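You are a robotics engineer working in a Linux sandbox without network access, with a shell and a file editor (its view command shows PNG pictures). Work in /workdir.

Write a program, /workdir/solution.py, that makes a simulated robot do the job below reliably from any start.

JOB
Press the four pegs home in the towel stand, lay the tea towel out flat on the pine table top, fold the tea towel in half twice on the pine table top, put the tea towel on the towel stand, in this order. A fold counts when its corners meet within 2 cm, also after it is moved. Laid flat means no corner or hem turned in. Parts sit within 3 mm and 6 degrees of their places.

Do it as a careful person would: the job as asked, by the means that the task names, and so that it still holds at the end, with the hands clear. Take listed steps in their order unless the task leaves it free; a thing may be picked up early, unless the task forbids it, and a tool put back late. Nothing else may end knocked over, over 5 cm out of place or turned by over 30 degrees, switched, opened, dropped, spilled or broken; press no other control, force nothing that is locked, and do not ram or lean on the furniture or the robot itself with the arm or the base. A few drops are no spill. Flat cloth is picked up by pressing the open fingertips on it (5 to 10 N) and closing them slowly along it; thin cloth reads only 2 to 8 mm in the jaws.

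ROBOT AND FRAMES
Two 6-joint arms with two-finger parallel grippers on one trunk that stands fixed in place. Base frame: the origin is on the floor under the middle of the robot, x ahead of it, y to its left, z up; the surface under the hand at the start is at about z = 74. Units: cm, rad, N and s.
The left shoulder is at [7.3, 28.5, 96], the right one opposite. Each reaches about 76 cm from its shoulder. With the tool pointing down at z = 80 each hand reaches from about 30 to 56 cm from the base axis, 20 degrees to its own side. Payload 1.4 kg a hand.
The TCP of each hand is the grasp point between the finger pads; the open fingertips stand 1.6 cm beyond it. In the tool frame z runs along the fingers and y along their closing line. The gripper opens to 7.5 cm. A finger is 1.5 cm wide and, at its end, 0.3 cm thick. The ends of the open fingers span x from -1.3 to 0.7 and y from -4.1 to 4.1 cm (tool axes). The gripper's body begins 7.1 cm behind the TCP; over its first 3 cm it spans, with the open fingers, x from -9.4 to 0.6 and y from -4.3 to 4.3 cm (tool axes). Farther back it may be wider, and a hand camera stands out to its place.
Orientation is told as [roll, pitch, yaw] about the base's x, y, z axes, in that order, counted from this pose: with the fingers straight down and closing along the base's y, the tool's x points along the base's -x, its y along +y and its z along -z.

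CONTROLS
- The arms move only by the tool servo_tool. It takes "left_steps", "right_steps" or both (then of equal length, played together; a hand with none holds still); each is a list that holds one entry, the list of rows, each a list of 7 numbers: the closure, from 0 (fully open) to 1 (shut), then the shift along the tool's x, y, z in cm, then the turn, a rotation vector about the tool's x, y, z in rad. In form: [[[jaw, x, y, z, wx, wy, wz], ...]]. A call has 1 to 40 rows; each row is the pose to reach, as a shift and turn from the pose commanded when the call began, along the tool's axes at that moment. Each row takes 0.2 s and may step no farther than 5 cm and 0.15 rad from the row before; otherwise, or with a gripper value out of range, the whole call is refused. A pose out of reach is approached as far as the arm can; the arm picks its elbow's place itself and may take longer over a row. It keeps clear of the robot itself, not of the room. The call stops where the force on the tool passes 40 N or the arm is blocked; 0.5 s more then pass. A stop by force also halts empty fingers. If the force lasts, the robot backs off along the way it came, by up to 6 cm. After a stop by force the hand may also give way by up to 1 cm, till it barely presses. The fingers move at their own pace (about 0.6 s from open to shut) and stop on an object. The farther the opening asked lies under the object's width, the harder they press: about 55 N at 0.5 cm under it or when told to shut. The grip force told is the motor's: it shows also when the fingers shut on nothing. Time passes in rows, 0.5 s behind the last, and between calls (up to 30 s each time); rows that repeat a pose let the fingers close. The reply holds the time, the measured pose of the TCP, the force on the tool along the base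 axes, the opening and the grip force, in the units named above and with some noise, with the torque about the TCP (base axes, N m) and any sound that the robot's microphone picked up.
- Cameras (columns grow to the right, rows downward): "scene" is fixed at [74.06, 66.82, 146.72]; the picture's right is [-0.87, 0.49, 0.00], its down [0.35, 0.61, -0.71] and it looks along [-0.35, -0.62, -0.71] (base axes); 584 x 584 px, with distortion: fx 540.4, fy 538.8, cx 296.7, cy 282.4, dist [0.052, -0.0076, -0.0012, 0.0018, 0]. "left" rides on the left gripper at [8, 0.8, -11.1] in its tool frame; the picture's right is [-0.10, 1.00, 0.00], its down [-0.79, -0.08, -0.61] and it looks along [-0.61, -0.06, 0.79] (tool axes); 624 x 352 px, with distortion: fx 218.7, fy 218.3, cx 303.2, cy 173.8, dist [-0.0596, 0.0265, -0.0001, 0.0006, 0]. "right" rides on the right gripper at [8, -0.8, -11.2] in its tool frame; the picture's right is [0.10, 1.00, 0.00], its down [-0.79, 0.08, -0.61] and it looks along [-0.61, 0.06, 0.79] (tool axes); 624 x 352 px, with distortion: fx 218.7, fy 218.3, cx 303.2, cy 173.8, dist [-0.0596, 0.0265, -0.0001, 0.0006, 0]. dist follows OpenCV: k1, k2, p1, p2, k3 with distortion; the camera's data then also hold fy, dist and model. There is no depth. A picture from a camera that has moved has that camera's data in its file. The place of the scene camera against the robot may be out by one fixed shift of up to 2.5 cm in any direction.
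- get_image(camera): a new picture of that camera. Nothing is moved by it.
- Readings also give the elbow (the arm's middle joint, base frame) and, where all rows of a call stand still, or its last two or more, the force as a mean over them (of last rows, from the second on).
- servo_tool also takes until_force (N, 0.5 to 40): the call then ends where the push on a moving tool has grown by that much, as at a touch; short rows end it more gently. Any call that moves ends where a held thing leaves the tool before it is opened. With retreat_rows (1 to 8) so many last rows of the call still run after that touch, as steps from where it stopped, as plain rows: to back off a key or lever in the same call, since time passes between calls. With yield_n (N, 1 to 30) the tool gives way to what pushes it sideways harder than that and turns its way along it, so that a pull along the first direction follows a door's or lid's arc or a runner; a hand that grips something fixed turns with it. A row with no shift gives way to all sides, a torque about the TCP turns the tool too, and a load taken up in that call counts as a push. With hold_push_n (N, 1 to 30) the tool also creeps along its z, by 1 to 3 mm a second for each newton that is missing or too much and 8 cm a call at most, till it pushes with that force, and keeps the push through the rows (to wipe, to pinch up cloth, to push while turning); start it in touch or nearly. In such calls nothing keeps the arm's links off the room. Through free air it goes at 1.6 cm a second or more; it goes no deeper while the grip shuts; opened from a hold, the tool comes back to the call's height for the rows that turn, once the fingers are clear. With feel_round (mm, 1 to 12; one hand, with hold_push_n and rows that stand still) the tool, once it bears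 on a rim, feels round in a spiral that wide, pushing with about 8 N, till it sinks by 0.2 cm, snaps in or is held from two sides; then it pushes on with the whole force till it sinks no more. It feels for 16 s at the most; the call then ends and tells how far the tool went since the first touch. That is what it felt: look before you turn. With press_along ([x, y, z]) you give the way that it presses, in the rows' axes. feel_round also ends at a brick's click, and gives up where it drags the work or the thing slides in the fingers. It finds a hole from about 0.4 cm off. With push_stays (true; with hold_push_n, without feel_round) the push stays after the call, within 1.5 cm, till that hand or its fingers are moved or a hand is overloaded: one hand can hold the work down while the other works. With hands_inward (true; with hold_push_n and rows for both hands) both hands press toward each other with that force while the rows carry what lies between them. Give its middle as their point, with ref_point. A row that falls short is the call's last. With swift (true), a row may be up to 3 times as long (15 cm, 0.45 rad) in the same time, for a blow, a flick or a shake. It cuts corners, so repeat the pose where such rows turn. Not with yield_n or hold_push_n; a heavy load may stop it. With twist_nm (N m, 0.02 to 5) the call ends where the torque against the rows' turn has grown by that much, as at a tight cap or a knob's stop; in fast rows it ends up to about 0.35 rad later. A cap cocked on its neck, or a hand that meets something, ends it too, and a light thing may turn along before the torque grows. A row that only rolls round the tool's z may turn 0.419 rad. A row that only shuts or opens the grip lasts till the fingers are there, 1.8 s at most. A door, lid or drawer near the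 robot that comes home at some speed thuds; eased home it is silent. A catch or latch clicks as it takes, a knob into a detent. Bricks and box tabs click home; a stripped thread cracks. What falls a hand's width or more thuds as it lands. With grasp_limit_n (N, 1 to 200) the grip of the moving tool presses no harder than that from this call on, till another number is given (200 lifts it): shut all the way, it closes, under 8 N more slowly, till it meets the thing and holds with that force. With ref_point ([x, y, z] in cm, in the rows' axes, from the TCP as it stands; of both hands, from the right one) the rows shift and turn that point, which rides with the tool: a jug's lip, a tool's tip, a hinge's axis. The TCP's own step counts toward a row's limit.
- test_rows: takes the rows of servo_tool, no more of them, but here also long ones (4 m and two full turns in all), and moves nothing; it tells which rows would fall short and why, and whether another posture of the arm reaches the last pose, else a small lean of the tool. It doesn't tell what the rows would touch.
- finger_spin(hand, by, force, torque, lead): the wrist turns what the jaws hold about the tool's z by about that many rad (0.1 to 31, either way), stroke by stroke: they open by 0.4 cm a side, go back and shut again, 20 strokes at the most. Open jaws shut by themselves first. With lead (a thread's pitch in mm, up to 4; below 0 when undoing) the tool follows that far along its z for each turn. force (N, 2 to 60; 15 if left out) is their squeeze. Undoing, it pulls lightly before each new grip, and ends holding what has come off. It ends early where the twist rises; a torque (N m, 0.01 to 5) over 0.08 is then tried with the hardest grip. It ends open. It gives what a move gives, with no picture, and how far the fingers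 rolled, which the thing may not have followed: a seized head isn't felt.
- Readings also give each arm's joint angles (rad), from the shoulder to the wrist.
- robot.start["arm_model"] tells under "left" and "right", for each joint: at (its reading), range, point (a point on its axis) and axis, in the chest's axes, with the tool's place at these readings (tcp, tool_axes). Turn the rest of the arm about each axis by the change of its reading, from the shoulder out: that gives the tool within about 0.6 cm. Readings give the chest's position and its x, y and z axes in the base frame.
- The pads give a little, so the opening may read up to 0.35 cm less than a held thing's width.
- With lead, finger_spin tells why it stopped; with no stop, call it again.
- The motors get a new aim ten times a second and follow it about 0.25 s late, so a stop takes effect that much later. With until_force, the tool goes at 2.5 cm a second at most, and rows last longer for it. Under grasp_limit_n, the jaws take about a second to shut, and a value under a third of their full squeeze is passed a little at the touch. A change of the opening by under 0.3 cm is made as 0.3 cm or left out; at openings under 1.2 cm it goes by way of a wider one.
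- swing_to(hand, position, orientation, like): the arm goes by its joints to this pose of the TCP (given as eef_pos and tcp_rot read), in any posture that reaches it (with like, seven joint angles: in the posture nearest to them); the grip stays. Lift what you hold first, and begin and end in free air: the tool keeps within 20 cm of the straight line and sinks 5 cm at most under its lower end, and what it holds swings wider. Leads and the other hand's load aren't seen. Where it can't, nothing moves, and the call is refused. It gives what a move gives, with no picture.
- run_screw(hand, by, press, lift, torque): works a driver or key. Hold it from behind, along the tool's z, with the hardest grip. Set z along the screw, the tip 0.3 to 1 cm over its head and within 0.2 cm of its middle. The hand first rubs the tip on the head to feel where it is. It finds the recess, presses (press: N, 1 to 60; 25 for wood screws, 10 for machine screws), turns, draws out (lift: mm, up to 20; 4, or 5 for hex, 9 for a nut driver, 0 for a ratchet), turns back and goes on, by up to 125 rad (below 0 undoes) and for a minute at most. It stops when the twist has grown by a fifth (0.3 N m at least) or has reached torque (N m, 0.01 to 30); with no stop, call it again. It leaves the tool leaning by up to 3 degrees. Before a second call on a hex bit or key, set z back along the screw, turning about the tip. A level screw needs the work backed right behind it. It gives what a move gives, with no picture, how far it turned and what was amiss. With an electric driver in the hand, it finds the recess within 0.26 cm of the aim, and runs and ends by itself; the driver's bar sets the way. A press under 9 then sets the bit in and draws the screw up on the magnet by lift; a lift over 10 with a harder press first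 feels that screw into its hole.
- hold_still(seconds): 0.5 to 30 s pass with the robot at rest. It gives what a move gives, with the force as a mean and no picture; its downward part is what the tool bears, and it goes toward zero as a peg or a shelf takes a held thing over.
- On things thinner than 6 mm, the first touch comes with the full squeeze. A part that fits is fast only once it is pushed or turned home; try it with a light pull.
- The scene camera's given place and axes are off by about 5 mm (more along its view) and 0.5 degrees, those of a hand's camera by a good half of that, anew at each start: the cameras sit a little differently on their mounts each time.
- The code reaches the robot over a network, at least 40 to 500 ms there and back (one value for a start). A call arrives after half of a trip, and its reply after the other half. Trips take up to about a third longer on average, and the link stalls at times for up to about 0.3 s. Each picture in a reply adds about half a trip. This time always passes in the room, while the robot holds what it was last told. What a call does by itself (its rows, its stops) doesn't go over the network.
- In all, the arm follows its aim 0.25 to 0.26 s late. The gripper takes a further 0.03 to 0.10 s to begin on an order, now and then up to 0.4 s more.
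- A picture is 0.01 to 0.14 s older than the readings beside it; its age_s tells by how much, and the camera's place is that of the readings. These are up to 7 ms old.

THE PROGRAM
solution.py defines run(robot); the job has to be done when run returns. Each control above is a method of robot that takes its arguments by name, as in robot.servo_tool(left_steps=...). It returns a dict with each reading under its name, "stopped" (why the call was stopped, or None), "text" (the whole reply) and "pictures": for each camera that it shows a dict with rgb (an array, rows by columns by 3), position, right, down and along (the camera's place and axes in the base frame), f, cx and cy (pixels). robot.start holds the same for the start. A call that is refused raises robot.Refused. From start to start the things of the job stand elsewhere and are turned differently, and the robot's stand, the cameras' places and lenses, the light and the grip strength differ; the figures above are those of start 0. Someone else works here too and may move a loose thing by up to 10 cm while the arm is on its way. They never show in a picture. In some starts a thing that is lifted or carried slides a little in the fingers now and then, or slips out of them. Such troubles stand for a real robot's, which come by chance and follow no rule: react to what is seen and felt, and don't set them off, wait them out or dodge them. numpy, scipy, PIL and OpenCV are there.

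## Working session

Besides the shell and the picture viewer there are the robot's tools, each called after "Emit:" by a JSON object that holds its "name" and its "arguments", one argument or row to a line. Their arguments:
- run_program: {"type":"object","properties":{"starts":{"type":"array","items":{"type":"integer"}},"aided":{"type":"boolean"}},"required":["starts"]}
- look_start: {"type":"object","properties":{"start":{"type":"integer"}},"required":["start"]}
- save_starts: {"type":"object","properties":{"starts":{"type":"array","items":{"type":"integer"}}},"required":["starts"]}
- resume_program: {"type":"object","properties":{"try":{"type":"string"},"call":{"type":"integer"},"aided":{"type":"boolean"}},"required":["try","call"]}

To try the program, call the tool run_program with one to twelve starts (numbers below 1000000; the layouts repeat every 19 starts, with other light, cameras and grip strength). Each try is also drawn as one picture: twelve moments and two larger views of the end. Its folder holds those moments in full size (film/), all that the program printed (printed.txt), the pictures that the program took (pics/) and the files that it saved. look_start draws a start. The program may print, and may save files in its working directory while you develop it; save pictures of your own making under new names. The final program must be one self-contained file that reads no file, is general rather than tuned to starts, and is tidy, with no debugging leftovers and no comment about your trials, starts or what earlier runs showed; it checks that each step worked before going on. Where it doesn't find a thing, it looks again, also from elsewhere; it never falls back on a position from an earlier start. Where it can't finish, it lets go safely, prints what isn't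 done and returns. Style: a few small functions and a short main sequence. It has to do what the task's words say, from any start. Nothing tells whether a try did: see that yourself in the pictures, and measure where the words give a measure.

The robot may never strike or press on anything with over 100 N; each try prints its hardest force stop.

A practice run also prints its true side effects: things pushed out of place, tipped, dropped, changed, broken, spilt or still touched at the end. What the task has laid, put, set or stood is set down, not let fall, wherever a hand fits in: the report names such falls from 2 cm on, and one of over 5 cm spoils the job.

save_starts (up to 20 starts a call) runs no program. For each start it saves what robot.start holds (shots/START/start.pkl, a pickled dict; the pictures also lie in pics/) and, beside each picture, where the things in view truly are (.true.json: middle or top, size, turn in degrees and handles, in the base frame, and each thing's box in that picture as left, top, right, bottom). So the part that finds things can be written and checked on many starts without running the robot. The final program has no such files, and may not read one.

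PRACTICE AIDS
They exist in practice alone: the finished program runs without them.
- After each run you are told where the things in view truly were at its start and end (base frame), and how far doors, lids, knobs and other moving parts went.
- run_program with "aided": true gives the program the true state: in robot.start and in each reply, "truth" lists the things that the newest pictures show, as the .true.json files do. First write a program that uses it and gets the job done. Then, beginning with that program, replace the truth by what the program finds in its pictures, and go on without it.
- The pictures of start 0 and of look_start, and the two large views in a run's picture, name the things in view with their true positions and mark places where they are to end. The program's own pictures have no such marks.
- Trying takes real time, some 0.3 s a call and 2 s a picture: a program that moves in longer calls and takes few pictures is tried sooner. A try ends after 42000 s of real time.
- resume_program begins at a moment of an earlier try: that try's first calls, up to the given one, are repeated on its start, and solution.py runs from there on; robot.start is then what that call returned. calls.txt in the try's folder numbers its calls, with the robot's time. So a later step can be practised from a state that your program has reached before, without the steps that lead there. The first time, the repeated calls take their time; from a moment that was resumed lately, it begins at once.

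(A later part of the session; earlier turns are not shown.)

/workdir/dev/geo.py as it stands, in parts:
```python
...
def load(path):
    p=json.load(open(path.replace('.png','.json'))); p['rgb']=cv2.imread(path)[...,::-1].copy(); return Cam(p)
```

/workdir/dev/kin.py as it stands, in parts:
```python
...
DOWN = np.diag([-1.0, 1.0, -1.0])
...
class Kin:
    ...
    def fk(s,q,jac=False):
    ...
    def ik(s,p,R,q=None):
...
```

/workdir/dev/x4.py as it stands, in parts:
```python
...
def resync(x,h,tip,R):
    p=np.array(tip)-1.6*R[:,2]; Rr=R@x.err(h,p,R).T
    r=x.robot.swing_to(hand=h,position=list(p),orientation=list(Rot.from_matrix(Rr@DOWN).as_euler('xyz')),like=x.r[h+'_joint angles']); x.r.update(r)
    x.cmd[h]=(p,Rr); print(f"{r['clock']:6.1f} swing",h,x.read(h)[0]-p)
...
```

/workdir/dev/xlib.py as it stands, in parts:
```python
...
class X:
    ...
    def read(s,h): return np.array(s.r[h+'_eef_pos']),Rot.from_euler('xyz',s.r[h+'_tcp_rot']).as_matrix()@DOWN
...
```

Emit:
{"name": "run_program", "arguments": {
  "starts": [4,13],
  "aided": true
}}

```text
start 4: the program ran to its end; ended at 121 s after 72 calls; force stops 0; side effects: none; picture: runs/011_start4/film.png
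truly, at the start (base frame, cm): towel stand middle [52.1, 24.2, 74.8], turned -116.0 degrees; pine peg middle [36.4, -20.9, 77.4], turned -86.0 degrees; pine peg middle [36.8, -26.1, 77.4], turned -86.0 degrees; pine peg middle [37.2, -31.3, 77.4], turned -86.0 degrees; pine peg middle [37.5, -36.5, 77.4], turned -86.0 degrees; tea towel middle [58.4, -30.1, 75.2], its own corners [[44.1, -16.2, 74.1], [46.0, -40.5, 74.1], [71.2, -42.8, 74.1], [70.9, -19.5, 74.1]], 48% lying open; pine table top top [69.5, 40.0, 74.0], turned -90.0 degrees; towel stand top [52.1, 24.2, 75.7], turned -116.0 degrees; peg tray middle [37.0, -28.7, 74.6], turned -86.0 degrees
truly, at the end (base frame, cm): towel stand middle [52.2, 24.2, 74.8], turned -116.0 degrees; pine peg middle [36.4, -20.9, 77.4], turned -86.0 degrees; pine peg middle [36.8, -26.1, 77.4], turned -86.0 degrees; pine peg middle [37.2, -31.3, 77.4], turned -86.0 degrees; pine peg middle [37.5, -36.5, 77.4], turned -86.0 degrees; tea towel middle [58.4, -30.1, 75.2], its own corners [[44.1, -16.2, 74.1], [46.0, -40.5, 74.1], [71.2, -42.8, 74.1], [70.9, -19.5, 74.1]], 48% lying open; pine table top top [69.5, 40.0, 74.0], turned -90.0 degrees; towel stand top [52.2, 24.2, 75.7], turned -116.0 degrees; peg tray middle [37.0, -28.7, 74.6], turned -86.0 degrees
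.8   [1s]
  84.5 r tip [41.75 -5.07 79.43] err [-0.24 -0.07 -0.57] [-0.3  0.5  0.1] F [ 1.23  1.4  -1.68] w 0.0 36.8   [1s]
  86.1 r tip [43.53 -4.92 80.24] err [0.02 0.07 0.24] [-0.2 -0.2 -0.4] F [-6.12 -4.27 -0.12] w 0.0 36.9   [1s]
  87.9 r tip [40.37 -4.99 79.72] err [-0.11  0.01 -0.27] [-0.4  0.6  0.3] F [ 4.39  2.95 -0.45] w 0.0 36.5   [1s]
  89.6 r tip [42.07 -3.32 80.24] err [0.07 0.16 0.24] [-0.3 -0.4 -0.3] F [-5.85 -5.25 -0.07] w 0.0 37.6   [1s]
  91.4 r tip [42.18 -6.57 79.69] err [ 0.18 -0.05 -0.31] [0.4 0.3 0.3] F [ 2.6   1.42 -0.38] w 0.0 36.4   [1s]
  93.1 r tip [42.14 -4.93 81.71] err [0.14 0.05 0.21] [-0.4 -0.3 -0.3] F [-5.57 -4.15 -0.34] w 0.0 36.5   [1s]
  94.9 r tip [41.96 -4.92 78.23] err [-0.03  0.08 -0.27] [-0.1  0.4 -0.1] F [ 5.27  3.74 -0.84] w 0.0 37.2   [1s]
  96.6 r tip [55.74 -2.95 80.37] err [-0.26  0.04  0.37] [-0.1 -0.2 -0.1] F [-3.6 -1.7  0.3] w 0.0 37.3   [1s]
  98.2 r tip [55.91 -2.82 75.53] err [-0.09  0.17  0.53] [-0.1 -0.3 -0.1] F [-2.07 -1.06  1.66] w 0.0 37.3   [1s]
  99.6 r tip [55.98 -2.72 74.29] err [-0.02  0.27  1.29] [-0.1 -0.3 -0.1] F [-6.27 -3.68  6.18] w 0.0 37.4   [1s]
 101.1 r tip [55.96 -2.69 74.24] err [-0.04  0.3   2.24] [-0.1 -0.3 -0.1] F [-6.42 -3.29  9.33] w 0.0 37.6   [1s]
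 102.5 r tip [55.92 -2.61 74.13] err [-0.08  0.38  4.13] [-0.1 -0.2 -0.2] F [-13.61  -7.28  17.7 ] w 0.0 37.1   [1s]
 103.9 r tip [56.   -2.76 74.24] err [-0.    0.23  2.24] [-0.  -0.2 -0.1] F [-2.62 -0.96  8.39] w 0.0 37.2   [1s]
 105.7 r tip [55.78 -2.88 74.37] err [-0.2   0.12 -0.62] [-0.1  0.5 -0.1] F [-0.84 -0.21 -1.63] w 0.0 37.1   [1s]
 107.3 r tip [55.97 -2.89 79.32] err [-0.02  0.11 -0.67] [-0.1  0.4 -0.1] F [ 1.43  0.8  -1.87] w 0.0 37.1   [1s]
 108.9 r tip [57.63 -2.84 80.45] err [0.12 0.15 0.44] [ 0.1 -0.6 -0.6] F [-6.68 -3.12  0.45] w 0.0 37.0   [1s]
 110.8 r tip [54.38 -3.02 79.63] err [-0.1  -0.03 -0.36] [-0.6  0.3  0.2] F [ 6.61  3.48 -1.07] w 0.0 37.7   [1s]
 112.4 r tip [56.06 -1.62 80.31] err [ 0.06 -0.13  0.3 ] [-0.2 -0.3 -0.1] F [-4.71 -3.25  0.37] w 0.0 37.3   [1s]
 114.2 r tip [55.97 -4.5  79.45] err [-0.03  0.01 -0.55] [0.4 0.4 0.4] F [ 2.23  1.2  -0.46] w 0.0 37.4   [1s]
 115.9 r tip [55.76 -2.98 81.68] err [-0.24  0.    0.17] [-0.5 -0.3 -0.6] F [-6.08 -3.61 -0.18] w 0.0 36.9   [1s]
 117.7 r tip [55.89 -2.91 77.94] err [-0.1   0.08 -0.55] [-0.2  0.5  0. ] F [ 3.84  2.15 -1.46] w 0.0 37.0   [1s]
 120.5 r tip [ 32.   -30.08  94.69] err [ 0.01 -0.08 -0.31] [-0.1  0.3 -0.2] F [-0.6  1.3 -1.3] w 0.0 36.6   [2s]

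start 13: the program ran to its end; ended at 116 s after 72 calls; force stops 0; side effects: none; picture: runs/011_start13/film.png
truly, at the start (base frame, cm): towel stand middle [51.1, 26.8, 74.8], turned -111.0 degrees; pine peg middle [37.1, -19.8, 77.4], turned -92.0 degrees; pine peg middle [36.9, -25.0, 77.4], turned -92.0 degrees; pine peg middle [36.7, -30.2, 77.4], turned -92.0 degrees; pine peg middle [36.5, -35.4, 77.4], turned -92.0 degrees; tea towel middle [58.4, -30.1, 75.2], its own corners [[44.1, -16.2, 74.1], [46.0, -40.5, 74.1], [71.2, -42.8, 74.1], [70.9, -19.5, 74.1]], 48% lying open; pine table top top [69.5, 40.0, 74.0], turned -90.0 degrees; towel stand top [51.1, 26.8, 75.7], turned -111.0 degrees; peg tray middle [36.8, -27.6, 74.6], turned -92.0 degrees
truly, at the end (base frame, cm): towel stand middle [51.5, 26.8, 74.8], turned -111.0 degrees; pine peg middle [37.1, -19.8, 77.4], turned -92.0 degrees; pine peg middle [36.9, -25.0, 77.4], turned -92.0 degrees; pine peg middle [36.7, -30.2, 77.4], turned -92.0 degrees; pine peg middle [36.5, -35.4, 77.4], turned -92.0 degrees; tea towel middle [58.4, -30.1, 75.2], its own corners [[44.1, -16.2, 74.1], [46.0, -40.5, 74.1], [71.2, -42.8, 74.1], [70.9, -19.5, 74.1]], 48% lying open; pine table top top [69.5, 40.0, 74.0], turned -90.0 degrees; towel stand top [51.5, 26.8, 75.7], turned -111.0 degrees; peg tray middle [36.8, -27.6, 74.6], turned -92.0 degrees
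-1.92] w 0.0 36.8   [1s]
  81.0 r tip [41.92 -4.99 79.71] err [-0.07  0.01 -0.28] [-0.2  0.5  0.1] F [ 2.5   1.34 -1.44] w 0.0 35.9   [1s]
  82.5 r tip [43.53 -4.89 80.29] err [0.02 0.1  0.29] [-0.2 -0.5 -0.5] F [-4.67 -2.44 -0.09] w 0.0 36.1   [1s]
  84.3 r tip [40.52 -5.04 79.68] err [ 0.03 -0.04 -0.31] [-0.3  0.6  0.1] F [ 4.33  2.7  -0.72] w 0.0 36.7   [1s]
  85.9 r tip [42.08 -3.43 80.08] err [0.08 0.06 0.08] [-0.3 -0.3 -0.2] F [-0.94 -0.85 -0.17] w 0.0 36.7   [1s]
  87.7 r tip [41.84 -6.55 79.64] err [-0.15 -0.04 -0.36] [0.  0.5 0.1] F [ 1.91  1.51 -1.18] w 0.0 36.4   [1s]
  89.2 r tip [41.86 -4.9  81.69] err [-0.13  0.09  0.19] [-0.5 -0.1 -0.3] F [-5.17 -3.95 -0.24] w 0.0 36.8   [1s]
  91.0 r tip [41.85 -5.01 78.26] err [-0.14 -0.01 -0.24] [-0.1  0.3  0.1] F [ 3.47  2.53 -0.67] w 0.0 36.5   [1s]
  92.6 r tip [55.78 -2.68 80.13] err [-0.21  0.31  0.13] [-0.1  0.  -0.1] F [-2.5 -2.3  1. ] w 0.0 36.4   [1s]
  94.2 r tip [56.14 -2.64 75.38] err [0.14 0.35 0.38] [-0.1 -0.2 -0. ] F [0.11 0.54 1.  ] w 0.0 36.5   [1s]
  95.6 r tip [56.23 -2.57 74.23] err [0.23 0.42 1.23] [-0.  -0.4  0. ] F [-4.81 -2.61  7.36] w 0.0 36.8   [1s]
  96.9 r tip [56.22 -2.57 74.18] err [0.22 0.42 2.18] [-0.  -0.4  0. ] F [-6.13 -2.89  8.77] w 0.0 37.1   [1s]
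  98.3 r tip [56.24 -2.54 74.07] err [0.24 0.45 4.07] [-0.  -0.4  0. ] F [-12.48  -6.06  16.95] w 0.0 36.5   [1s]
  99.7 r tip [56.22 -2.57 74.19] err [0.22 0.42 2.19] [-0.1 -0.4  0. ] F [-2.09 -0.31  8.13] w 0.0 36.4   [1s]
 101.3 r tip [55.89 -2.94 74.33] err [-0.09  0.06 -0.66] [-0.   0.5  0. ] F [ 4.22  2.66 -2.05] w 0.0 36.9   [1s]
 102.9 r tip [55.91 -3.11 79.53] err [-0.08 -0.11 -0.46] [ 0.1  0.4 -0. ] F [-0.66  0.   -1.57] w 0.0 36.7   [1s]
 104.4 r tip [57.56 -2.93 80.57] err [0.05 0.06 0.56] [-0.1 -0.7 -0.4] F [-4.47 -2.34  0.62] w 0.0 36.5   [1s]
 106.2 r tip [54.3  -3.1  79.74] err [-0.19 -0.11 -0.25] [-0.4  0.2  0.1] F [ 4.76  2.24 -0.81] w 0.0 37.1   [1s]
 107.8 r tip [56.   -1.42 80.4 ] err [-0.01  0.06  0.39] [-0.5 -0.7 -0.1] F [-2.24 -2.1   0.4 ] w 0.0 36.7   [1s]
 109.6 r tip [55.72 -4.48 79.54] err [-0.27  0.03 -0.45] [0.1 0.6 0. ] F [ 2.06  0.92 -0.84] w 0.0 36.8   [1s]
 111.2 r tip [55.87 -3.02 81.6 ] err [-0.13 -0.04  0.1 ] [-0.5 -0.2 -0.2] F [-7.06 -4.14 -0.14] w 0.0 36.6   [1s]
 112.9 r tip [55.9  -2.99 78.02] err [-0.09  0.01 -0.47] [-0.1  0.5  0.1] F [ 3.93  2.02 -1.42] w 0.0 37.1   [1s]
 115.7 r tip [ 31.97 -29.95  94.88] err [-0.02  0.04 -0.12] [-0.3  0.3 -0. ] F [-1.7  0.7 -0.7] w 0.0 36.7   [2s]
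```

```bash
cd /workdir/dev; cat > t8.py <<'E'
import pickle,numpy as np
from kin import *
np.set_printoptions(precision=2,suppress=True,linewidth=200)
for run in ('011_start4','011_start13'):
  M,L=pickle.load(open(f'/workdir/runs/{run}/log.pk','rb'))
  for h in ('left','right'):
    K=Kin(M[h],np.array([0,0,96.])); D=[];T=[];F=[]
    for hh,(pc,Rc),r in L:
        if hh!=h or h+'_mean force' not in r: continue
        q=np.array(r[h+'_joint angles']); p,R,J=K.fk(q,True)
        pr=np.array(r[h+'_eef_pos']); Rr=Rot.from_euler('xyz',r[h+'_tcp_rot']).as_matrix()@DOWN
        qc,e=K.ik(p+pc-pr,Rc@Rr.T@R,q)
        W=np.r_[r[h+'_mean force'],100*np.array(r[h+'_wrist_torque'])]
        D.append((q-qc)[K.J]); T.append(J.T@W/100); F.append(W[2])
    D=np.array(D);T=np.array(T);F=np.array(F)
    print(run,h,'k',(D*T).sum(0)/(D*D).sum(0),'corr',np.array([np.corrcoef(D[:,j],T[:,j])[0,1] for j in range(6)]),'free |dq| mrad',1000*np.percentile(abs(D[abs(F)<2.5]),80,axis=0))
    if run=='011_start4' and h=='left':
        for d,t,f in list(zip(D,T,F))[:13]: print(1000*d,t,f)
print(M['left'])
E
python3 t8.py; head -14 ../runs/011_start4/printed.txt | cut -c1-150
```

```text
011_start4 left k [25.25 66.52 87.97 10.81  3.95  4.74] corr [0.42 0.89 0.72 0.29 0.02 0.55] free |dq| mrad [ 3.29 10.2  13.12 13.25  5.58  6.05]
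[ 1.04 -9.53  2.34  1.75  6.53  2.37] [-0.1  -0.9  -0.68 -0.25  0.03 -0.01] 1.56
[  0.15 -22.39   0.06  -0.09   8.61   3.63] [ 0.03 -1.31 -0.18  0.25  0.05  0.02] 3.38
[  1.14 -38.82  -3.26   5.63   7.5    3.27] [-0.08 -2.48 -0.73  0.14  0.07 -0.01] 5.78
[  2.08 -63.22 -14.46  -5.8    9.14   3.81] [-0.2  -3.71 -0.36  0.72  0.17 -0.02] 9.63
[  1.51 -20.74 -13.43 -49.37   8.75   3.37] [ 0.01 -1.71 -1.72 -0.9   0.05  0.02] 2.01
[  1.84  10.09   4.92 -13.37   7.23   2.87] [-0.03  0.13 -1.15 -1.01 -0.   -0.03] -2.15
[ 2.33  4.66 10.04 -6.06  7.73  3.14] [-0.22  0.84  0.65  0.25  0.05 -0.02] -1.46
[ -0.84 -17.62  22.37 -15.03   0.97   5.39] [-0.45  0.95  2.13  1.62  0.15  0.05] -0.02
[ 3.25  7.56 -8.29 11.61  3.69  0.35] [ 0.25 -0.29 -1.44 -1.13 -0.1  -0.03] -0.82
[ 0.24 -7.32  0.8   1.31  3.29  0.91] [ 0.1   0.68  1.7   1.26 -0.05  0.07] 0.08
[ -1.   -10.46   9.29  -3.55  -1.87  -0.48] [ 0.1  -0.05  0.17  0.19  0.02 -0.04] 0.37
[  0.17 -16.11  24.55 -14.99   4.74   6.85] [ 0.12  1.25  2.36  2.01 -0.05  0.05] -0.59
[-1.11  4.1   9.28 -7.07  0.35 -0.33] [ 0.1   0.07 -1.21 -0.86 -0.06  0.07] -1.59
011_start4 right k [21.64 64.58 45.68 15.92  3.54  5.32] corr [0.46 0.88 0.41 0.35 0.28 0.71] free |dq| mrad [ 3.46 14.16  9.73  5.37  7.38  7.18]
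011_start13 left k [24.77 62.95 88.75  9.86  1.67  3.79] corr [0.23 0.91 0.73 0.27 0.08 0.39] free |dq| mrad [ 2.87 11.49  8.66  8.05  6.46  5.7 ]
011_start13 right k [37.92 74.93 44.21 10.87 -2.26  5.76] corr [ 0.57  0.85  0.63  0.38 -0.18  0.59] free |dq| mrad [ 2.08 15.36 15.98  8.73  6.14  4.83]
{'at': [0.77318, 0.30404, 0.0, 1.55195, 1.27706, 1.56486, 0.77056], 'range': [[-2.58309, 3.01942], [-1.53589, 2.05949], [0.0, 0.0], [0.03491, 3.05433], [-1.53589, 1.53589], [0.03491, 3.10669], [-2.05949, 2.05949]], 'point': [[6.0, 30.0, -4.09], [7.43, 28.6, 0.0], [7.43, 28.6, 0.0], [13.08, 23.08, 25.19], [31.12, 5.48, 24.06], [33.99, 2.68, 16.69], [31.17, 5.4, 13.13]], 'axis': [[0.0, 0.0, -1.0], [0.6985, 0.7156, 0.0], [0.0, 0.0, 0.0], [0.6985, 0.7156, 0.0], [0.6985, 0.7156, 0.0], [0.7156, -0.6985, 0.0087], [-0.0021, 0.0103, 0.9999]], 'slides': [False, False, False, False, False, False, False], 'tcp': [26.8, 5.28, 0.02], 'tool_axes': [[-1.0, 0.0027, -0.0021], [0.0028, 0.9999, -0.0103], [0.0021, -0.0103, -0.9999]]}
   3.2 l tip [62.93 28.16 81.83] err [-0.07  0.15  0.13] [-0.4 -0.  -0.2] F [ 0.5 -1.   0.2] w 0.0 37.0   [2s]
   4.8 l tip [63.06 28.05 77.13] err [0.05 0.04 0.43] [-0.4 -0.3 -0.1] F [0.67 0.15 1.56] w 0.0 36.8   [1s]
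   6.2 l tip [63.45 28.11 75.95] err [0.42 0.1  1.23] [-0.5 -1.3 -0.3] F [-2.64 -0.04  3.38] w 0.0 36.9   [1s]
   7.7 l tip [63.81 28.02 75.9 ] err [0.76 0.01 2.17] [-0.5 -2.1 -0.2] F [-3.28  0.25  5.78] w 0.0 36.7   [2s]
   9.1 l tip [65.06 27.93 75.81] err [ 1.95 -0.08  4.03] [-0.6 -4.8 -0.3] F [-8.42  0.59  9.63] w 0.0 36.9   [1s]
  10.6 l tip [65.05 27.96 75.93] err [ 1.94 -0.05  2.15] [-0.6 -4.8 -0.3] F [ 3.09 -0.23  2.01] w 0.0 36.8   [1s]
  12.0 l tip [62.94 28.02 76.14] err [-0.06  0.01 -0.56] [-0.4  0.1 -0.1] F [ 5.36 -0.12 -2.15] w 0.0 36.9   [1s]
  13.6 l tip [62.75 28.01 81.17] err [-0.24 -0.   -0.52] [-0.4  0.5 -0. ] F [-0.57  0.43 -1.46] w 0.0 36.4   [1s]
  15.3 l tip [64.42 28.05 82.07] err [-0.1   0.05  0.36] [-0.2 -0.6 -0.4] F [-7.21  0.98 -0.02] w 0.0 36.6   [1s]
  17.1 l tip [61.39 27.89 81.46] err [-0.1  -0.11 -0.23] [-0.2  0.6  0.2] F [ 5.42 -0.52 -0.82] w 0.0 36.6   [1s]
  18.8 l tip [63.05 29.54 82.06] err [0.04 0.04 0.35] [-0.2 -0.3  0. ] F [-5.79 -0.24  0.08] w 0.0 37.0   [1s]
  20.6 l tip [62.95 26.53 81.99] err [-0.06  0.04  0.28] [ 0.1 -0.3 -0.1] F [-0.88 -0.11  0.37] w 0.0 37.3   [1s]
  22.2 l tip [62.91 28.05 83.4 ] err [-0.1   0.04  0.19] [-0.3 -0.4 -0.4] F [-8.52  0.06 -0.59] w 0.0 36.5   [1s]
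  24.1 l tip [62.77 28.08 79.75] err [-0.23  0.08 -0.45] [-0.   0.4 -0. ] F [ 5.25 -0.46 -1.59] w 0.0 37.1   [1s]
```

```bash
cd /workdir/dev; cat > t8.py <<'E'
import pickle,numpy as np
from kin import *
np.set_printoptions(precision=2,suppress=True,linewidth=200)
for run in ('011_start4','011_start13'):
  M,L=pickle.load(open(f'/workdir/runs/{run}/log.pk','rb'))
  for h in ('left','right'):
    K=Kin(M[h],np.array([0,0,96.]))
    for hh,(pc,Rc),r in L:
        if hh!=h or h+'_mean force' not in r: continue
        q=np.array(r[h+'_joint angles']); p,R,J=K.fk(q,True)
        pr=np.array(r[h+'_eef_pos']); Rr=Rot.from_euler('xyz',r[h+'_tcp_rot']).as_matrix()@DOWN
        qc,e=K.ik(p+pc-pr,Rc@Rr.T@R,q)
        F=np.array(r[h+'_mean force']); W=np.r_[F,np.cross(1.6*R[:,2],F)]
        if pr[2]-pc[2]>1.8: print(run[-2:],h[0],pr.round(1),'dz %.1f'%(pr[2]-pc[2]),'F',F.round(1),'M',r[h+'_wrist_torque'],'dq',(1000*(q-qc)[[1,3,4]]).round(0),'tau',(J.T@W/100)[1:4], 'fkerr',(p-pr).round(2))
E
python3 t8.py
```

```text
t4 l [62.8 28.  77.2] dz 2.2 F [-3.3  0.2  5.8] M [-0.01, 0.07, 0.0] dq [-39.  -3.   6.] tau [-2.57 -0.82  0.06] fkerr [ 0.01 -0.02  0.01]
t4 l [64. 28. 77.] dz 4.0 F [-8.4  0.6  9.6] M [0.01, 0.09, 0.03] dq [-63. -14.  -6.] tau [-3.79 -0.44  0.63] fkerr [0.01 0.   0.03]
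t4 l [64.  28.  77.1] dz 2.1 F [ 3.1 -0.2  2. ] M [0.03, 0.0, 0.06] dq [-21. -13. -49.] tau [-1.77 -1.78 -0.96] fkerr [0.05 0.03 0.04]
t4 l [49.8 22.2 77.3] dz 2.0 F [-2.7  0.7 10. ] M [-0.04, 0.07, -0.03] dq [-44.  -9.  43.] tau [-3.74 -1.32  0.5 ] fkerr [-0.01 -0.02 -0.04]
t4 l [49.8 22.2 77.2] dz 3.9 F [-6.1  1.2 17.8] M [-0.08, 0.01, -0.01] dq [-88. -16.  93.] tau [-6.36 -1.85  1.2 ] fkerr [ 0.03 -0.04  0.01]
t4 l [49.8 22.2 77.2] dz 2.0 F [-1.5 -0.1  8.7] M [0.01, 0.09, 0.03] dq [-45.  -8.  42.] tau [-3.43 -1.51  0.19] fkerr [ 0.02  0.02 -0.03]
t4 l [42.  22.1 77.2] dz 1.9 F [-0.5  0.7 12.4] M [-0.1, 0.07, 0.01] dq [-48.  -7.  46.] tau [-4.19 -1.97  0.45] fkerr [ 0.01 -0.04  0.02]
t4 l [42.  22.2 77.2] dz 3.9 F [-6.3  1.5 21.5] M [-0.09, 0.01, 0.0] dq [-94. -19. 106.] tau [-6.2  -1.24  2.18] fkerr [ 0.01 -0.02 -0.03]
t4 l [42.  22.1 77.3] dz 2.0 F [-0.9  0.6 10.5] M [-0.05, 0.06, 0.01] dq [-47. -11.  51.] tau [-3.47 -1.49  0.51] fkerr [-0.03  0.03 -0.03]
t4 r [41.8 -4.8 75.7] dz 2.1 F [-1.8 -1.2  9. ] M [0.04, -0.04, -0.03] dq [-43. -11.  49.] tau [-3.29 -1.01  0.78] fkerr [0.05 0.   0.07]
t4 r [41.8 -4.8 75.6] dz 4.1 F [-7.1 -3.8 15.9] M [-0.05, -0.02, -0.05] dq [-80. -23. 104.] tau [-4.92 -0.25  2.49] fkerr [0.05 0.01 0.04]
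t4 r [41.8 -4.8 75.8] dz 2.2 F [1.  1.3 7.2] M [-0.06, 0.09, -0.04] dq [-40. -18.  58.] tau [-3.35 -2.03 -0.22] fkerr [ 0.01  0.01 -0.03]
t4 r [55.2 -3.1 75.6] dz 2.2 F [-6.4 -3.3  9.3] M [-0.02, -0.01, -0.02] dq [-47.  -4.  46.] tau [-3.55 -0.45  0.8 ] fkerr [-0.04  0.03 -0.03]
t4 r [55.2 -3.  75.5] dz 4.1 F [-13.6  -7.3  17.7] M [0.01, -0.02, -0.02] dq [-89.  -4.  91.] tau [-6.33 -0.22  1.95] fkerr [-0.02 -0.03 -0.05]
t4 r [55.2 -3.2 75.6] dz 2.2 F [-2.6 -1.   8.4] M [-0.02, 0.06, -0.03] dq [-45.  -8.  51.] tau [-4.   -1.73 -0.17] fkerr [-0.03 -0.   -0.07]
13 l [63.1 27.9 77.6] dz 2.6 F [-5.4 -0.2  7.2] M [-0.01, 0.17, -0.01] dq [-44.  -7.   3.] tau [-2.95 -0.59  0.36] fkerr [-0.02  0.02 -0.06]
13 l [64.2 27.9 77.4] dz 4.4 F [-7.7  0.1 10.4] M [-0.01, 0.16, 0.04] dq [-68. -20.  -3.] tau [-4.46 -1.04  0.33] fkerr [0.03 0.02 0.07]
13 l [64.2 27.9 77.6] dz 2.6 F [-1.5 -0.2  3.4] M [0.02, 0.0, 0.02] dq [-26. -21. -44.] tau [-1.63 -0.68 -0.11] fkerr [0.02 0.03 0.01]
13 l [49.7 22.1 77.3] dz 2.1 F [-3.7  1.1  8.8] M [-0.01, 0.06, 0.01] dq [-46.  -8.  45.] tau [-3.   -0.63  0.8 ] fkerr [-0.03  0.05 -0.04]
13 l [49.7 22.2 77.2] dz 3.9 F [-6.7  0.7 17.8] M [0.0, 0.18, -0.02] dq [-85. -20. 100.] tau [-6.25 -1.64  1.36] fkerr [-0.   -0.01  0.  ]
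13 l [49.8 22.2 77.3] dz 2.1 F [-0.9  0.   7.5] M [0.04, 0.14, 0.0] dq [-42. -15.  52.] tau [-3.03 -1.46  0.06] fkerr [-0.05  0.01 -0.01]
13 l [42.1 22.  77.2] dz 1.9 F [-0.2 -0.1  9.4] M [0.03, 0.11, 0.02] dq [-45. -11.  46.] tau [-3.26 -1.64  0.26] fkerr [-0.02  0.05 -0.02]
13 l [42. 22. 77.] dz 3.7 F [-3.8  0.3 19.3] M [0.03, 0.1, 0.03] dq [-90. -19. 100.] tau [-5.99 -1.95  1.42] fkerr [-0.04 -0.02 -0.  ]
13 l [42.  22.  77.1] dz 1.8 F [ 1.  -0.7  9.4] M [0.04, 0.14, 0.03] dq [-43. -12.  48.] tau [-3.51 -2.14 -0.07] fkerr [ 0.05 -0.    0.03]
13 r [42.  -4.9 75.8] dz 2.2 F [-4.8 -3.1  8.2] M [0.02, -0.06, -0.02] dq [-37. -22.  57.] tau [-2.22  0.42  1.68] fkerr [ 0.04 -0.03 -0.02]
13 r [42.  -4.9 75.7] dz 4.1 F [-5.  -3.8 16.1] M [-0.02, 0.04, -0.02] dq [-71. -40. 117.] tau [-5.38 -0.92  2.08] fkerr [-0.02 -0.04 -0.03]
13 r [42.  -5.  75.7] dz 2.1 F [2.2 1.9 7.6] M [-0.03, 0.13, -0.01] dq [-29. -37.  72.] tau [-3.8  -2.57 -0.54] fkerr [0.06 0.   0.06]
13 r [55.4 -3.  75.5] dz 2.2 F [-6.1 -2.9  8.8] M [-0.02, 0.03, -0.08] dq [-36. -22.  50.] tau [-3.37 -0.47  0.74] fkerr [-0.    0.05  0.04]
13 r [55.5 -3.  75.4] dz 4.1 F [-12.5  -6.1  17. ] M [-0.02, -0.06, -0.05] dq [-78. -22.  94.] tau [-6.33 -0.62  1.61] fkerr [-0.01  0.07  0.02]
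13 r [55.4 -3.  75.5] dz 2.2 F [-2.1 -0.3  8.1] M [-0.09, 0.05, -0.08] dq [-36. -21.  50.] tau [-4.06 -1.95 -0.34] fkerr [ 0.04 -0.02  0.03]
```

```bash
cd /workdir
mkdir -p src; cat > src/p1_base.py <<'E'
"""Pegs into the towel stand, tea towel laid flat, folded twice and put on the stand."""
import itertools

import cv2
import numpy as np
from scipy.optimize import least_squares
from scipy.spatial.transform import Rotation

TABLE = 74.0
BOARD = TABLE + 1.7
BOARD_HALF, HOLE_HALF, HOLE_RADIUS = 14.0, 12.25, 0.95
PEG_LENGTH, PEG_RADIUS = 6.0, 0.9
UP = np.array([0.0, 0.0, 1.0])
DOWN = np.diag([-1.0, 1.0, -1.0])
RANDOM = np.random.default_rng(0)


class Trouble(Exception):
    """A step could not be done."""


# ---------------------------------------------------------------- geometry

def rot(vector):
    return Rotation.from_rotvec(np.array(vector, float)).as_matrix()


def rotvec(matrix):
    return Rotation.from_matrix(matrix).as_rotvec()


def norm(vector):
    return np.linalg.norm(vector, axis=-1)


def unit(vector):
    return vector / (norm(vector)[..., None] + 1e-9)


def at(point, z):
    return np.array([point[0], point[1], z], float)


def way(degrees):
    """The level direction with this heading."""
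    angle = np.radians(degrees)
    return np.stack([np.cos(angle), np.sin(angle), 0 * angle], -1)


def heading(vector):
    return np.degrees(np.arctan2(vector[1], vector[0]))


def lean(towards, degrees):
    """The turn that swings downward fingers towards a heading."""
    return rot(way(towards - 90.0) * np.radians(degrees))


def hand(facing):
    """Fingers straight down, the hand's camera looking towards this heading."""
    return rot(UP * np.radians(facing)) @ DOWN
E
cat > src/p2_view.py <<'E'


# ---------------------------------------------------------------- pictures

class View:
    """A picture with the place of its camera."""

    def __init__(self, picture):
        self.rgb = picture["rgb"]
        self.eye = np.array(picture["position"], float)
        self.axes = np.array([picture[k] for k in ("right", "down", "along")], float)
        self.lens = np.array([[picture["f"], 0, picture["cx"]], [0, picture["fy"], picture["cy"]], [0, 0, 1.0]])
        self.dist = np.array(picture["dist"], float)
        self.hidden = np.zeros(self.rgb.shape[:2], np.uint8)

    def project(self, points):
        local = (np.asarray(points) - self.eye) @ self.axes.T
        depth = np.maximum(local[..., 2], 1e-3)
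        x, y = np.clip(local[..., 0] / depth, -3, 3), np.clip(local[..., 1] / depth, -3, 3)
        k1, k2, p1, p2, k3 = self.dist
        r2 = np.minimum(x * x + y * y, 3.5)
        gain = 1 + r2 * (k1 + r2 * (k2 + r2 * k3))
        u = x * gain + 2 * p1 * x * y + p2 * (r2 + 2 * x * x)
        v = y * gain + 2 * p2 * x * y + p1 * (r2 + 2 * y * y)
        return np.stack([u, v], -1) * np.diag(self.lens)[:2] + self.lens[:2, 2]

    def slide(self, points, z):
        """The points moved along their lines of sight to the height z."""
        rays = np.asarray(points) - self.eye
        return self.eye + rays * (z - self.eye[2]) / rays[..., 2:]

    def hide(self, points, margin=7):
        """Marks the convex hull of the points as not to be looked at."""
        hull = cv2.convexHull(np.round(self.project(points)).astype(np.int32))
        cv2.fillConvexPoly(self.hidden, hull, 1)
        cv2.polylines(self.hidden, [hull], True, 1, margin)

    def tones(self, blur):
        """Logarithms of red, green and blue; not a number where hidden."""
        tones = np.log(cv2.GaussianBlur(self.rgb.astype(np.float32), (0, 0), blur) + 25)
        tones[self.hidden > 0] = np.nan
        return tones


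def sample(image, pixels):
    pixels = pixels.astype(np.float32)
    return cv2.remap(image, pixels[..., 0], pixels[..., 1], cv2.INTER_LINEAR, borderValue=(np.nan,) * 4)


def edge_steps(view, tones, outlines, reach):
    """The change of tone from inside to outside, all round each closed outline."""
    pixels = view.project(outlines)
    along = np.roll(pixels, -1, 1) - np.roll(pixels, 1, 1)
    outward = unit(along[..., ::-1] * [1, -1])
    outward *= reach * np.sign(((pixels - pixels.mean(1, keepdims=True)) * outward).sum((1, 2)))[:, None, None]
    return np.nan_to_num(sample(tones, pixels + outward) - sample(tones, pixels - outward))


def fit(view, outline, merit, guess, spread, blur=2.5, count=3000):
    """Searches guess +- spread for the values whose outline lies best on edges. Gives them and their merit."""
    guess, spread = np.array(guess, float), np.array(spread, float)
    tries = guess + spread * RANDOM.uniform(-1, 1, (count, len(guess)))
    for width in np.geomspace(blur, 0.7, 9):
        merits = merit(edge_steps(view, view.tones(width), outline(tries), 1.4 * width)).mean(1)
        best = tries[np.argsort(-merits)[:24]]
        pick = RANDOM.integers(0, len(best), (3, 700))
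        tries = best[pick[0] // 2] + 0.6 * (best[pick[1]] - best[pick[2]])
        tries += 0.004 * width * spread * RANDOM.normal(size=tries.shape)
        tries = np.clip(np.r_[best, tries], guess - spread, guess + spread)
    return best[0], merits.max()


def darker_inside(steps):
    return np.tanh(steps.mean(-1) / 0.6)


def any_edge(steps):
    return np.tanh(norm(steps) / 0.35)


def peg_outline(eye, feet, axes):
    """Outlines of pegs with these middles of their feet and these directions."""
    axes = np.broadcast_to(unit(axes), feet.shape)
    side = unit(np.cross(axes, eye - feet))
    near = np.cross(side, axes)
    above = ((eye - feet) * axes).sum(1)
    arc = np.linspace(0.25, np.pi - 0.25, 9)[:, None, None]
    run = np.linspace(0.4, PEG_LENGTH - 0.4, 12)[:, None, None]
    foot = feet + 0.05 * axes + PEG_RADIUS * (side * np.cos(arc) + near * np.sin(arc) * np.sign(above)[:, None])
    head = feet + (PEG_LENGTH - 0.05) * axes - PEG_RADIUS * (
        side * np.cos(arc) + near * np.sin(arc) * np.sign(above - PEG_LENGTH)[:, None])
    flanks = feet + run * axes - PEG_RADIUS * side, feet + run[::-1] * axes + PEG_RADIUS * side
    return np.concatenate([foot, flanks[0], head, flanks[1]]).swapaxes(0, 1)


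def find_hole(view, guess, spread):
    """The middle of a dark hole near guess and at its height, or None."""
    ring = way(np.arange(0, 360, 15.0))

    def outline(v):
        return guess + (v * [1, 1, 0])[:, None] + v[:, 2, None, None] * ring

    found, merit = fit(view, outline, darker_inside, [0, 0, HOLE_RADIUS], [spread, spread, 0.12], blur=2.0)
    note("hole", view, outline(found[None])[0], merit, found)
    return guess + found * [1, 1, 0] if merit > 0.3 else None


def note(*a):
    pass
E
cat > dev/dv.py <<'E'
import sys,glob,pickle,time
for f in sorted(glob.glob('/workdir/src/p*.py')): exec(compile(open(f).read(),f,'exec'))
np.set_printoptions(precision=2,suppress=True,linewidth=200)
def tile(view,outs,label='',size=200,pad=25):
    uv=np.concatenate([view.project(o) for o in outs]); c=(uv.min(0)+uv.max(0))/2; r=max((uv.max(0)-uv.min(0)).max()/2+pad,20); k=size/(2*r)
    M=np.array([[k,0,size/2-k*c[0]],[0,k,size/2-k*c[1]]]); im=cv2.warpAffine(view.rgb,M,(size,size),flags=cv2.INTER_CUBIC)
    for p in uv: cv2.circle(im,tuple(np.round((M@np.r_[p,1])*16).astype(int).tolist()),12,(0,255,0),-1,cv2.LINE_AA,4)
    cv2.putText(im,label,(3,13),0,0.42,(0,90,255),1,cv2.LINE_AA); return im
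def show(T,n=6,name='a'):
    T=list(T)
    while len(T)%n: T.append(T[0]*0)
    cv2.imwrite(f'/workdir/view/{name}.png',np.vstack([np.hstack(T[i:i+n]) for i in range(0,len(T),n)])[...,::-1])
E
cat > dev/t9.py <<'E'
exec(open('/workdir/dev/dv.py').read())
T=[]
H=[np.array(h) for h in([68.48,29.84,75.7],[57.74,7.82,75.7],[46.46,40.58,75.7],[35.72,18.56,75.7])]
def note(n,v,o,m,f): T.append(tile(v,[o],f'{m:.2f}',150)); print('   ',n,f,round(m,2))
for f in sorted(glob.glob('/workdir/runs/010_start4/*.pkl')):
    nm=f.split('/')[-1]
    if not any(k in nm for k in('lheld','lover','lin_left','labove')): continue
    d=pickle.load(open(f,'rb')); v=View(d['pic']); h='left'; r=d['r']
    p=np.array(r[h+'_eef_pos']); R=Rotation.from_euler('xyz',r[h+'_tcp_rot']).as_matrix()@DOWN
    Q=R@rot(np.radians([1.8,-0.8,-2.95]))@R.T; v.eye=p+Q@(v.eye-p); v.axes=v.axes@Q.T
    t=time.time()
    o=lambda x: peg_outline(v.eye,x[:,:3],np.c_[x[:,3:],np.ones(len(x))])
    g=np.r_[p-4.8*UP,0,0] if 'labove' not in nm else np.r_[39,-2.7,74,0,0]
    x,m=fit(v,o,any_edge,g,[1,1,.8,.1,.1])
    tr=min([np.array(t['centre']) for t in d['truth'] if t['name']=='pine peg'],key=lambda c:norm(c-x[:3]))-3*UP
    print(nm,'foot',x[:3],'rel',(Q@R).T@(x[:3]-p),'tilt',np.degrees(x[3:]),'m %.2f'%m,'err',x[:3]-tr,'%.2fs'%(time.time()-t)); T.append(tile(v,[o(x[None])[0]],nm[:8]+' %.2f'%m,150,10))
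    if 'lheld' in nm or 'lover' in nm: find_hole(v,min(H,key=lambda c:norm(c-p)),1.5)
show(T,8)
E
python3 dev/t9.py
```

```text
06_labove_left.pkl foot [39.54 -3.7  73.8 ] rel [ 6.04 -0.49  9.27] tilt [ 0.61 -0.5 ] m 0.67 err [ 0.34 -0.8  -0.2 ] 0.09s
08_lheld_left.pkl foot [67.38 29.48 80.62] rel [ 2.62 -0.35  4.96] tilt [-0.66  0.52] m 0.90 err [ 0.88 -0.62 -0.48] 0.07s
    hole [ 0.17 -0.55  0.84] 0.94
09_lover_left.pkl foot [67.9  29.49 76.42] rel [ 3.84 -0.31  3.73] tilt [5.73 0.56] m 0.59 err [-0.8  -0.61 -0.18] 0.07s
    hole [ 0.19 -0.63  0.87] 0.93
10_lin_left.pkl foot [69.12 29.24 75.06] rel [ 4.14 -0.26  3.31] tilt [ 4.4  -1.08] m 0.76 err [-0.38 -0.86 -0.64] 0.07s
17_labove_left.pkl foot [39.62 -3.6  73.22] rel [ 3.45 -0.22 11.16] tilt [ 2.34 -2.68] m 0.67 err [ 0.62 -1.   -0.78] 0.07s
19_lheld_left.pkl foot [56.41  7.99 80.78] rel [ 1.57 -0.32  5.04] tilt [-2.28  1.57] m 0.83 err [ 0.51 -0.61 -0.12] 0.07s
    hole [ 0.26 -0.48  0.88] 0.9
20_lover_left.pkl foot [58.61  7.23 76.08] rel [ 1.52 -0.25  5.45] tilt [ 5.73 -5.45] m 0.78 err [ 0.71 -0.57 -0.42] 0.07s
    hole [ 0.2  -0.37  0.84] 0.62
21_lin_left.pkl foot [57.95  7.2  75.54] rel [ 2.35 -0.3   4.54] tilt [ 5.72 -3.06] m 0.81 err [-0.35 -0.5  -0.16] 0.06s
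28_labove_left.pkl foot [39.52 -3.49 73.2 ] rel [ 1.03 -0.48 11.7 ] tilt [ 0.91 -1.83] m 0.64 err [ 0.52 -0.89 -0.8 ] 0.07s
30_lheld_left.pkl foot [45.31 39.89 80.63] rel [ 0.23 -0.28  5.65] tilt [4.85 1.11] m 0.65 err [ 0.31 -0.11 -0.67] 0.06s
    hole [-0.06 -0.35  0.89] 0.87
31_lover_left.pkl foot [47.41 40.42 76.09] rel [ 0.15 -0.37  5.66] tilt [4.9  2.44] m 0.72 err [ 0.31 -0.18 -0.71] 0.07s
    hole [-0.14 -0.33  0.83] 0.72
32_lin_left.pkl foot [47.58 40.54 74.88] rel [ 0.28 -0.23  5.68] tilt [ 4.83 -0.04] m 0.73 err [ 0.38 -0.16 -0.82] 0.06s
39_labove_left.pkl foot [39.31 -3.7  73.88] rel [ 1.12 -0.58 10.76] tilt [-0.18 -0.73] m 0.61 err [ 0.31 -0.6  -0.12] 0.07s
41_lheld_left.pkl foot [34.27 18.8  80.21] rel [ 0.09 -0.32  5.65] tilt [ 5.73 -1.58] m 0.67 err [ 0.57 -0.3  -0.69] 0.06s
    hole [ 0.17 -0.09  0.83] 0.73
42_lover_left.pkl foot [36.49 18.4  75.92] rel [0.21 0.04 5.65] tilt [ 5.73 -5.71] m 0.57 err [ 0.59 -0.   -0.78] 0.07s
    hole [ 0.25 -0.26  0.89] 0.52
43_lin_left.pkl foot [36.77 18.05 74.98] rel [0.21 0.   5.6 ] tilt [ 2.46 -5.66] m 0.60 err [ 0.67 -0.15 -0.72] 0.06s
```

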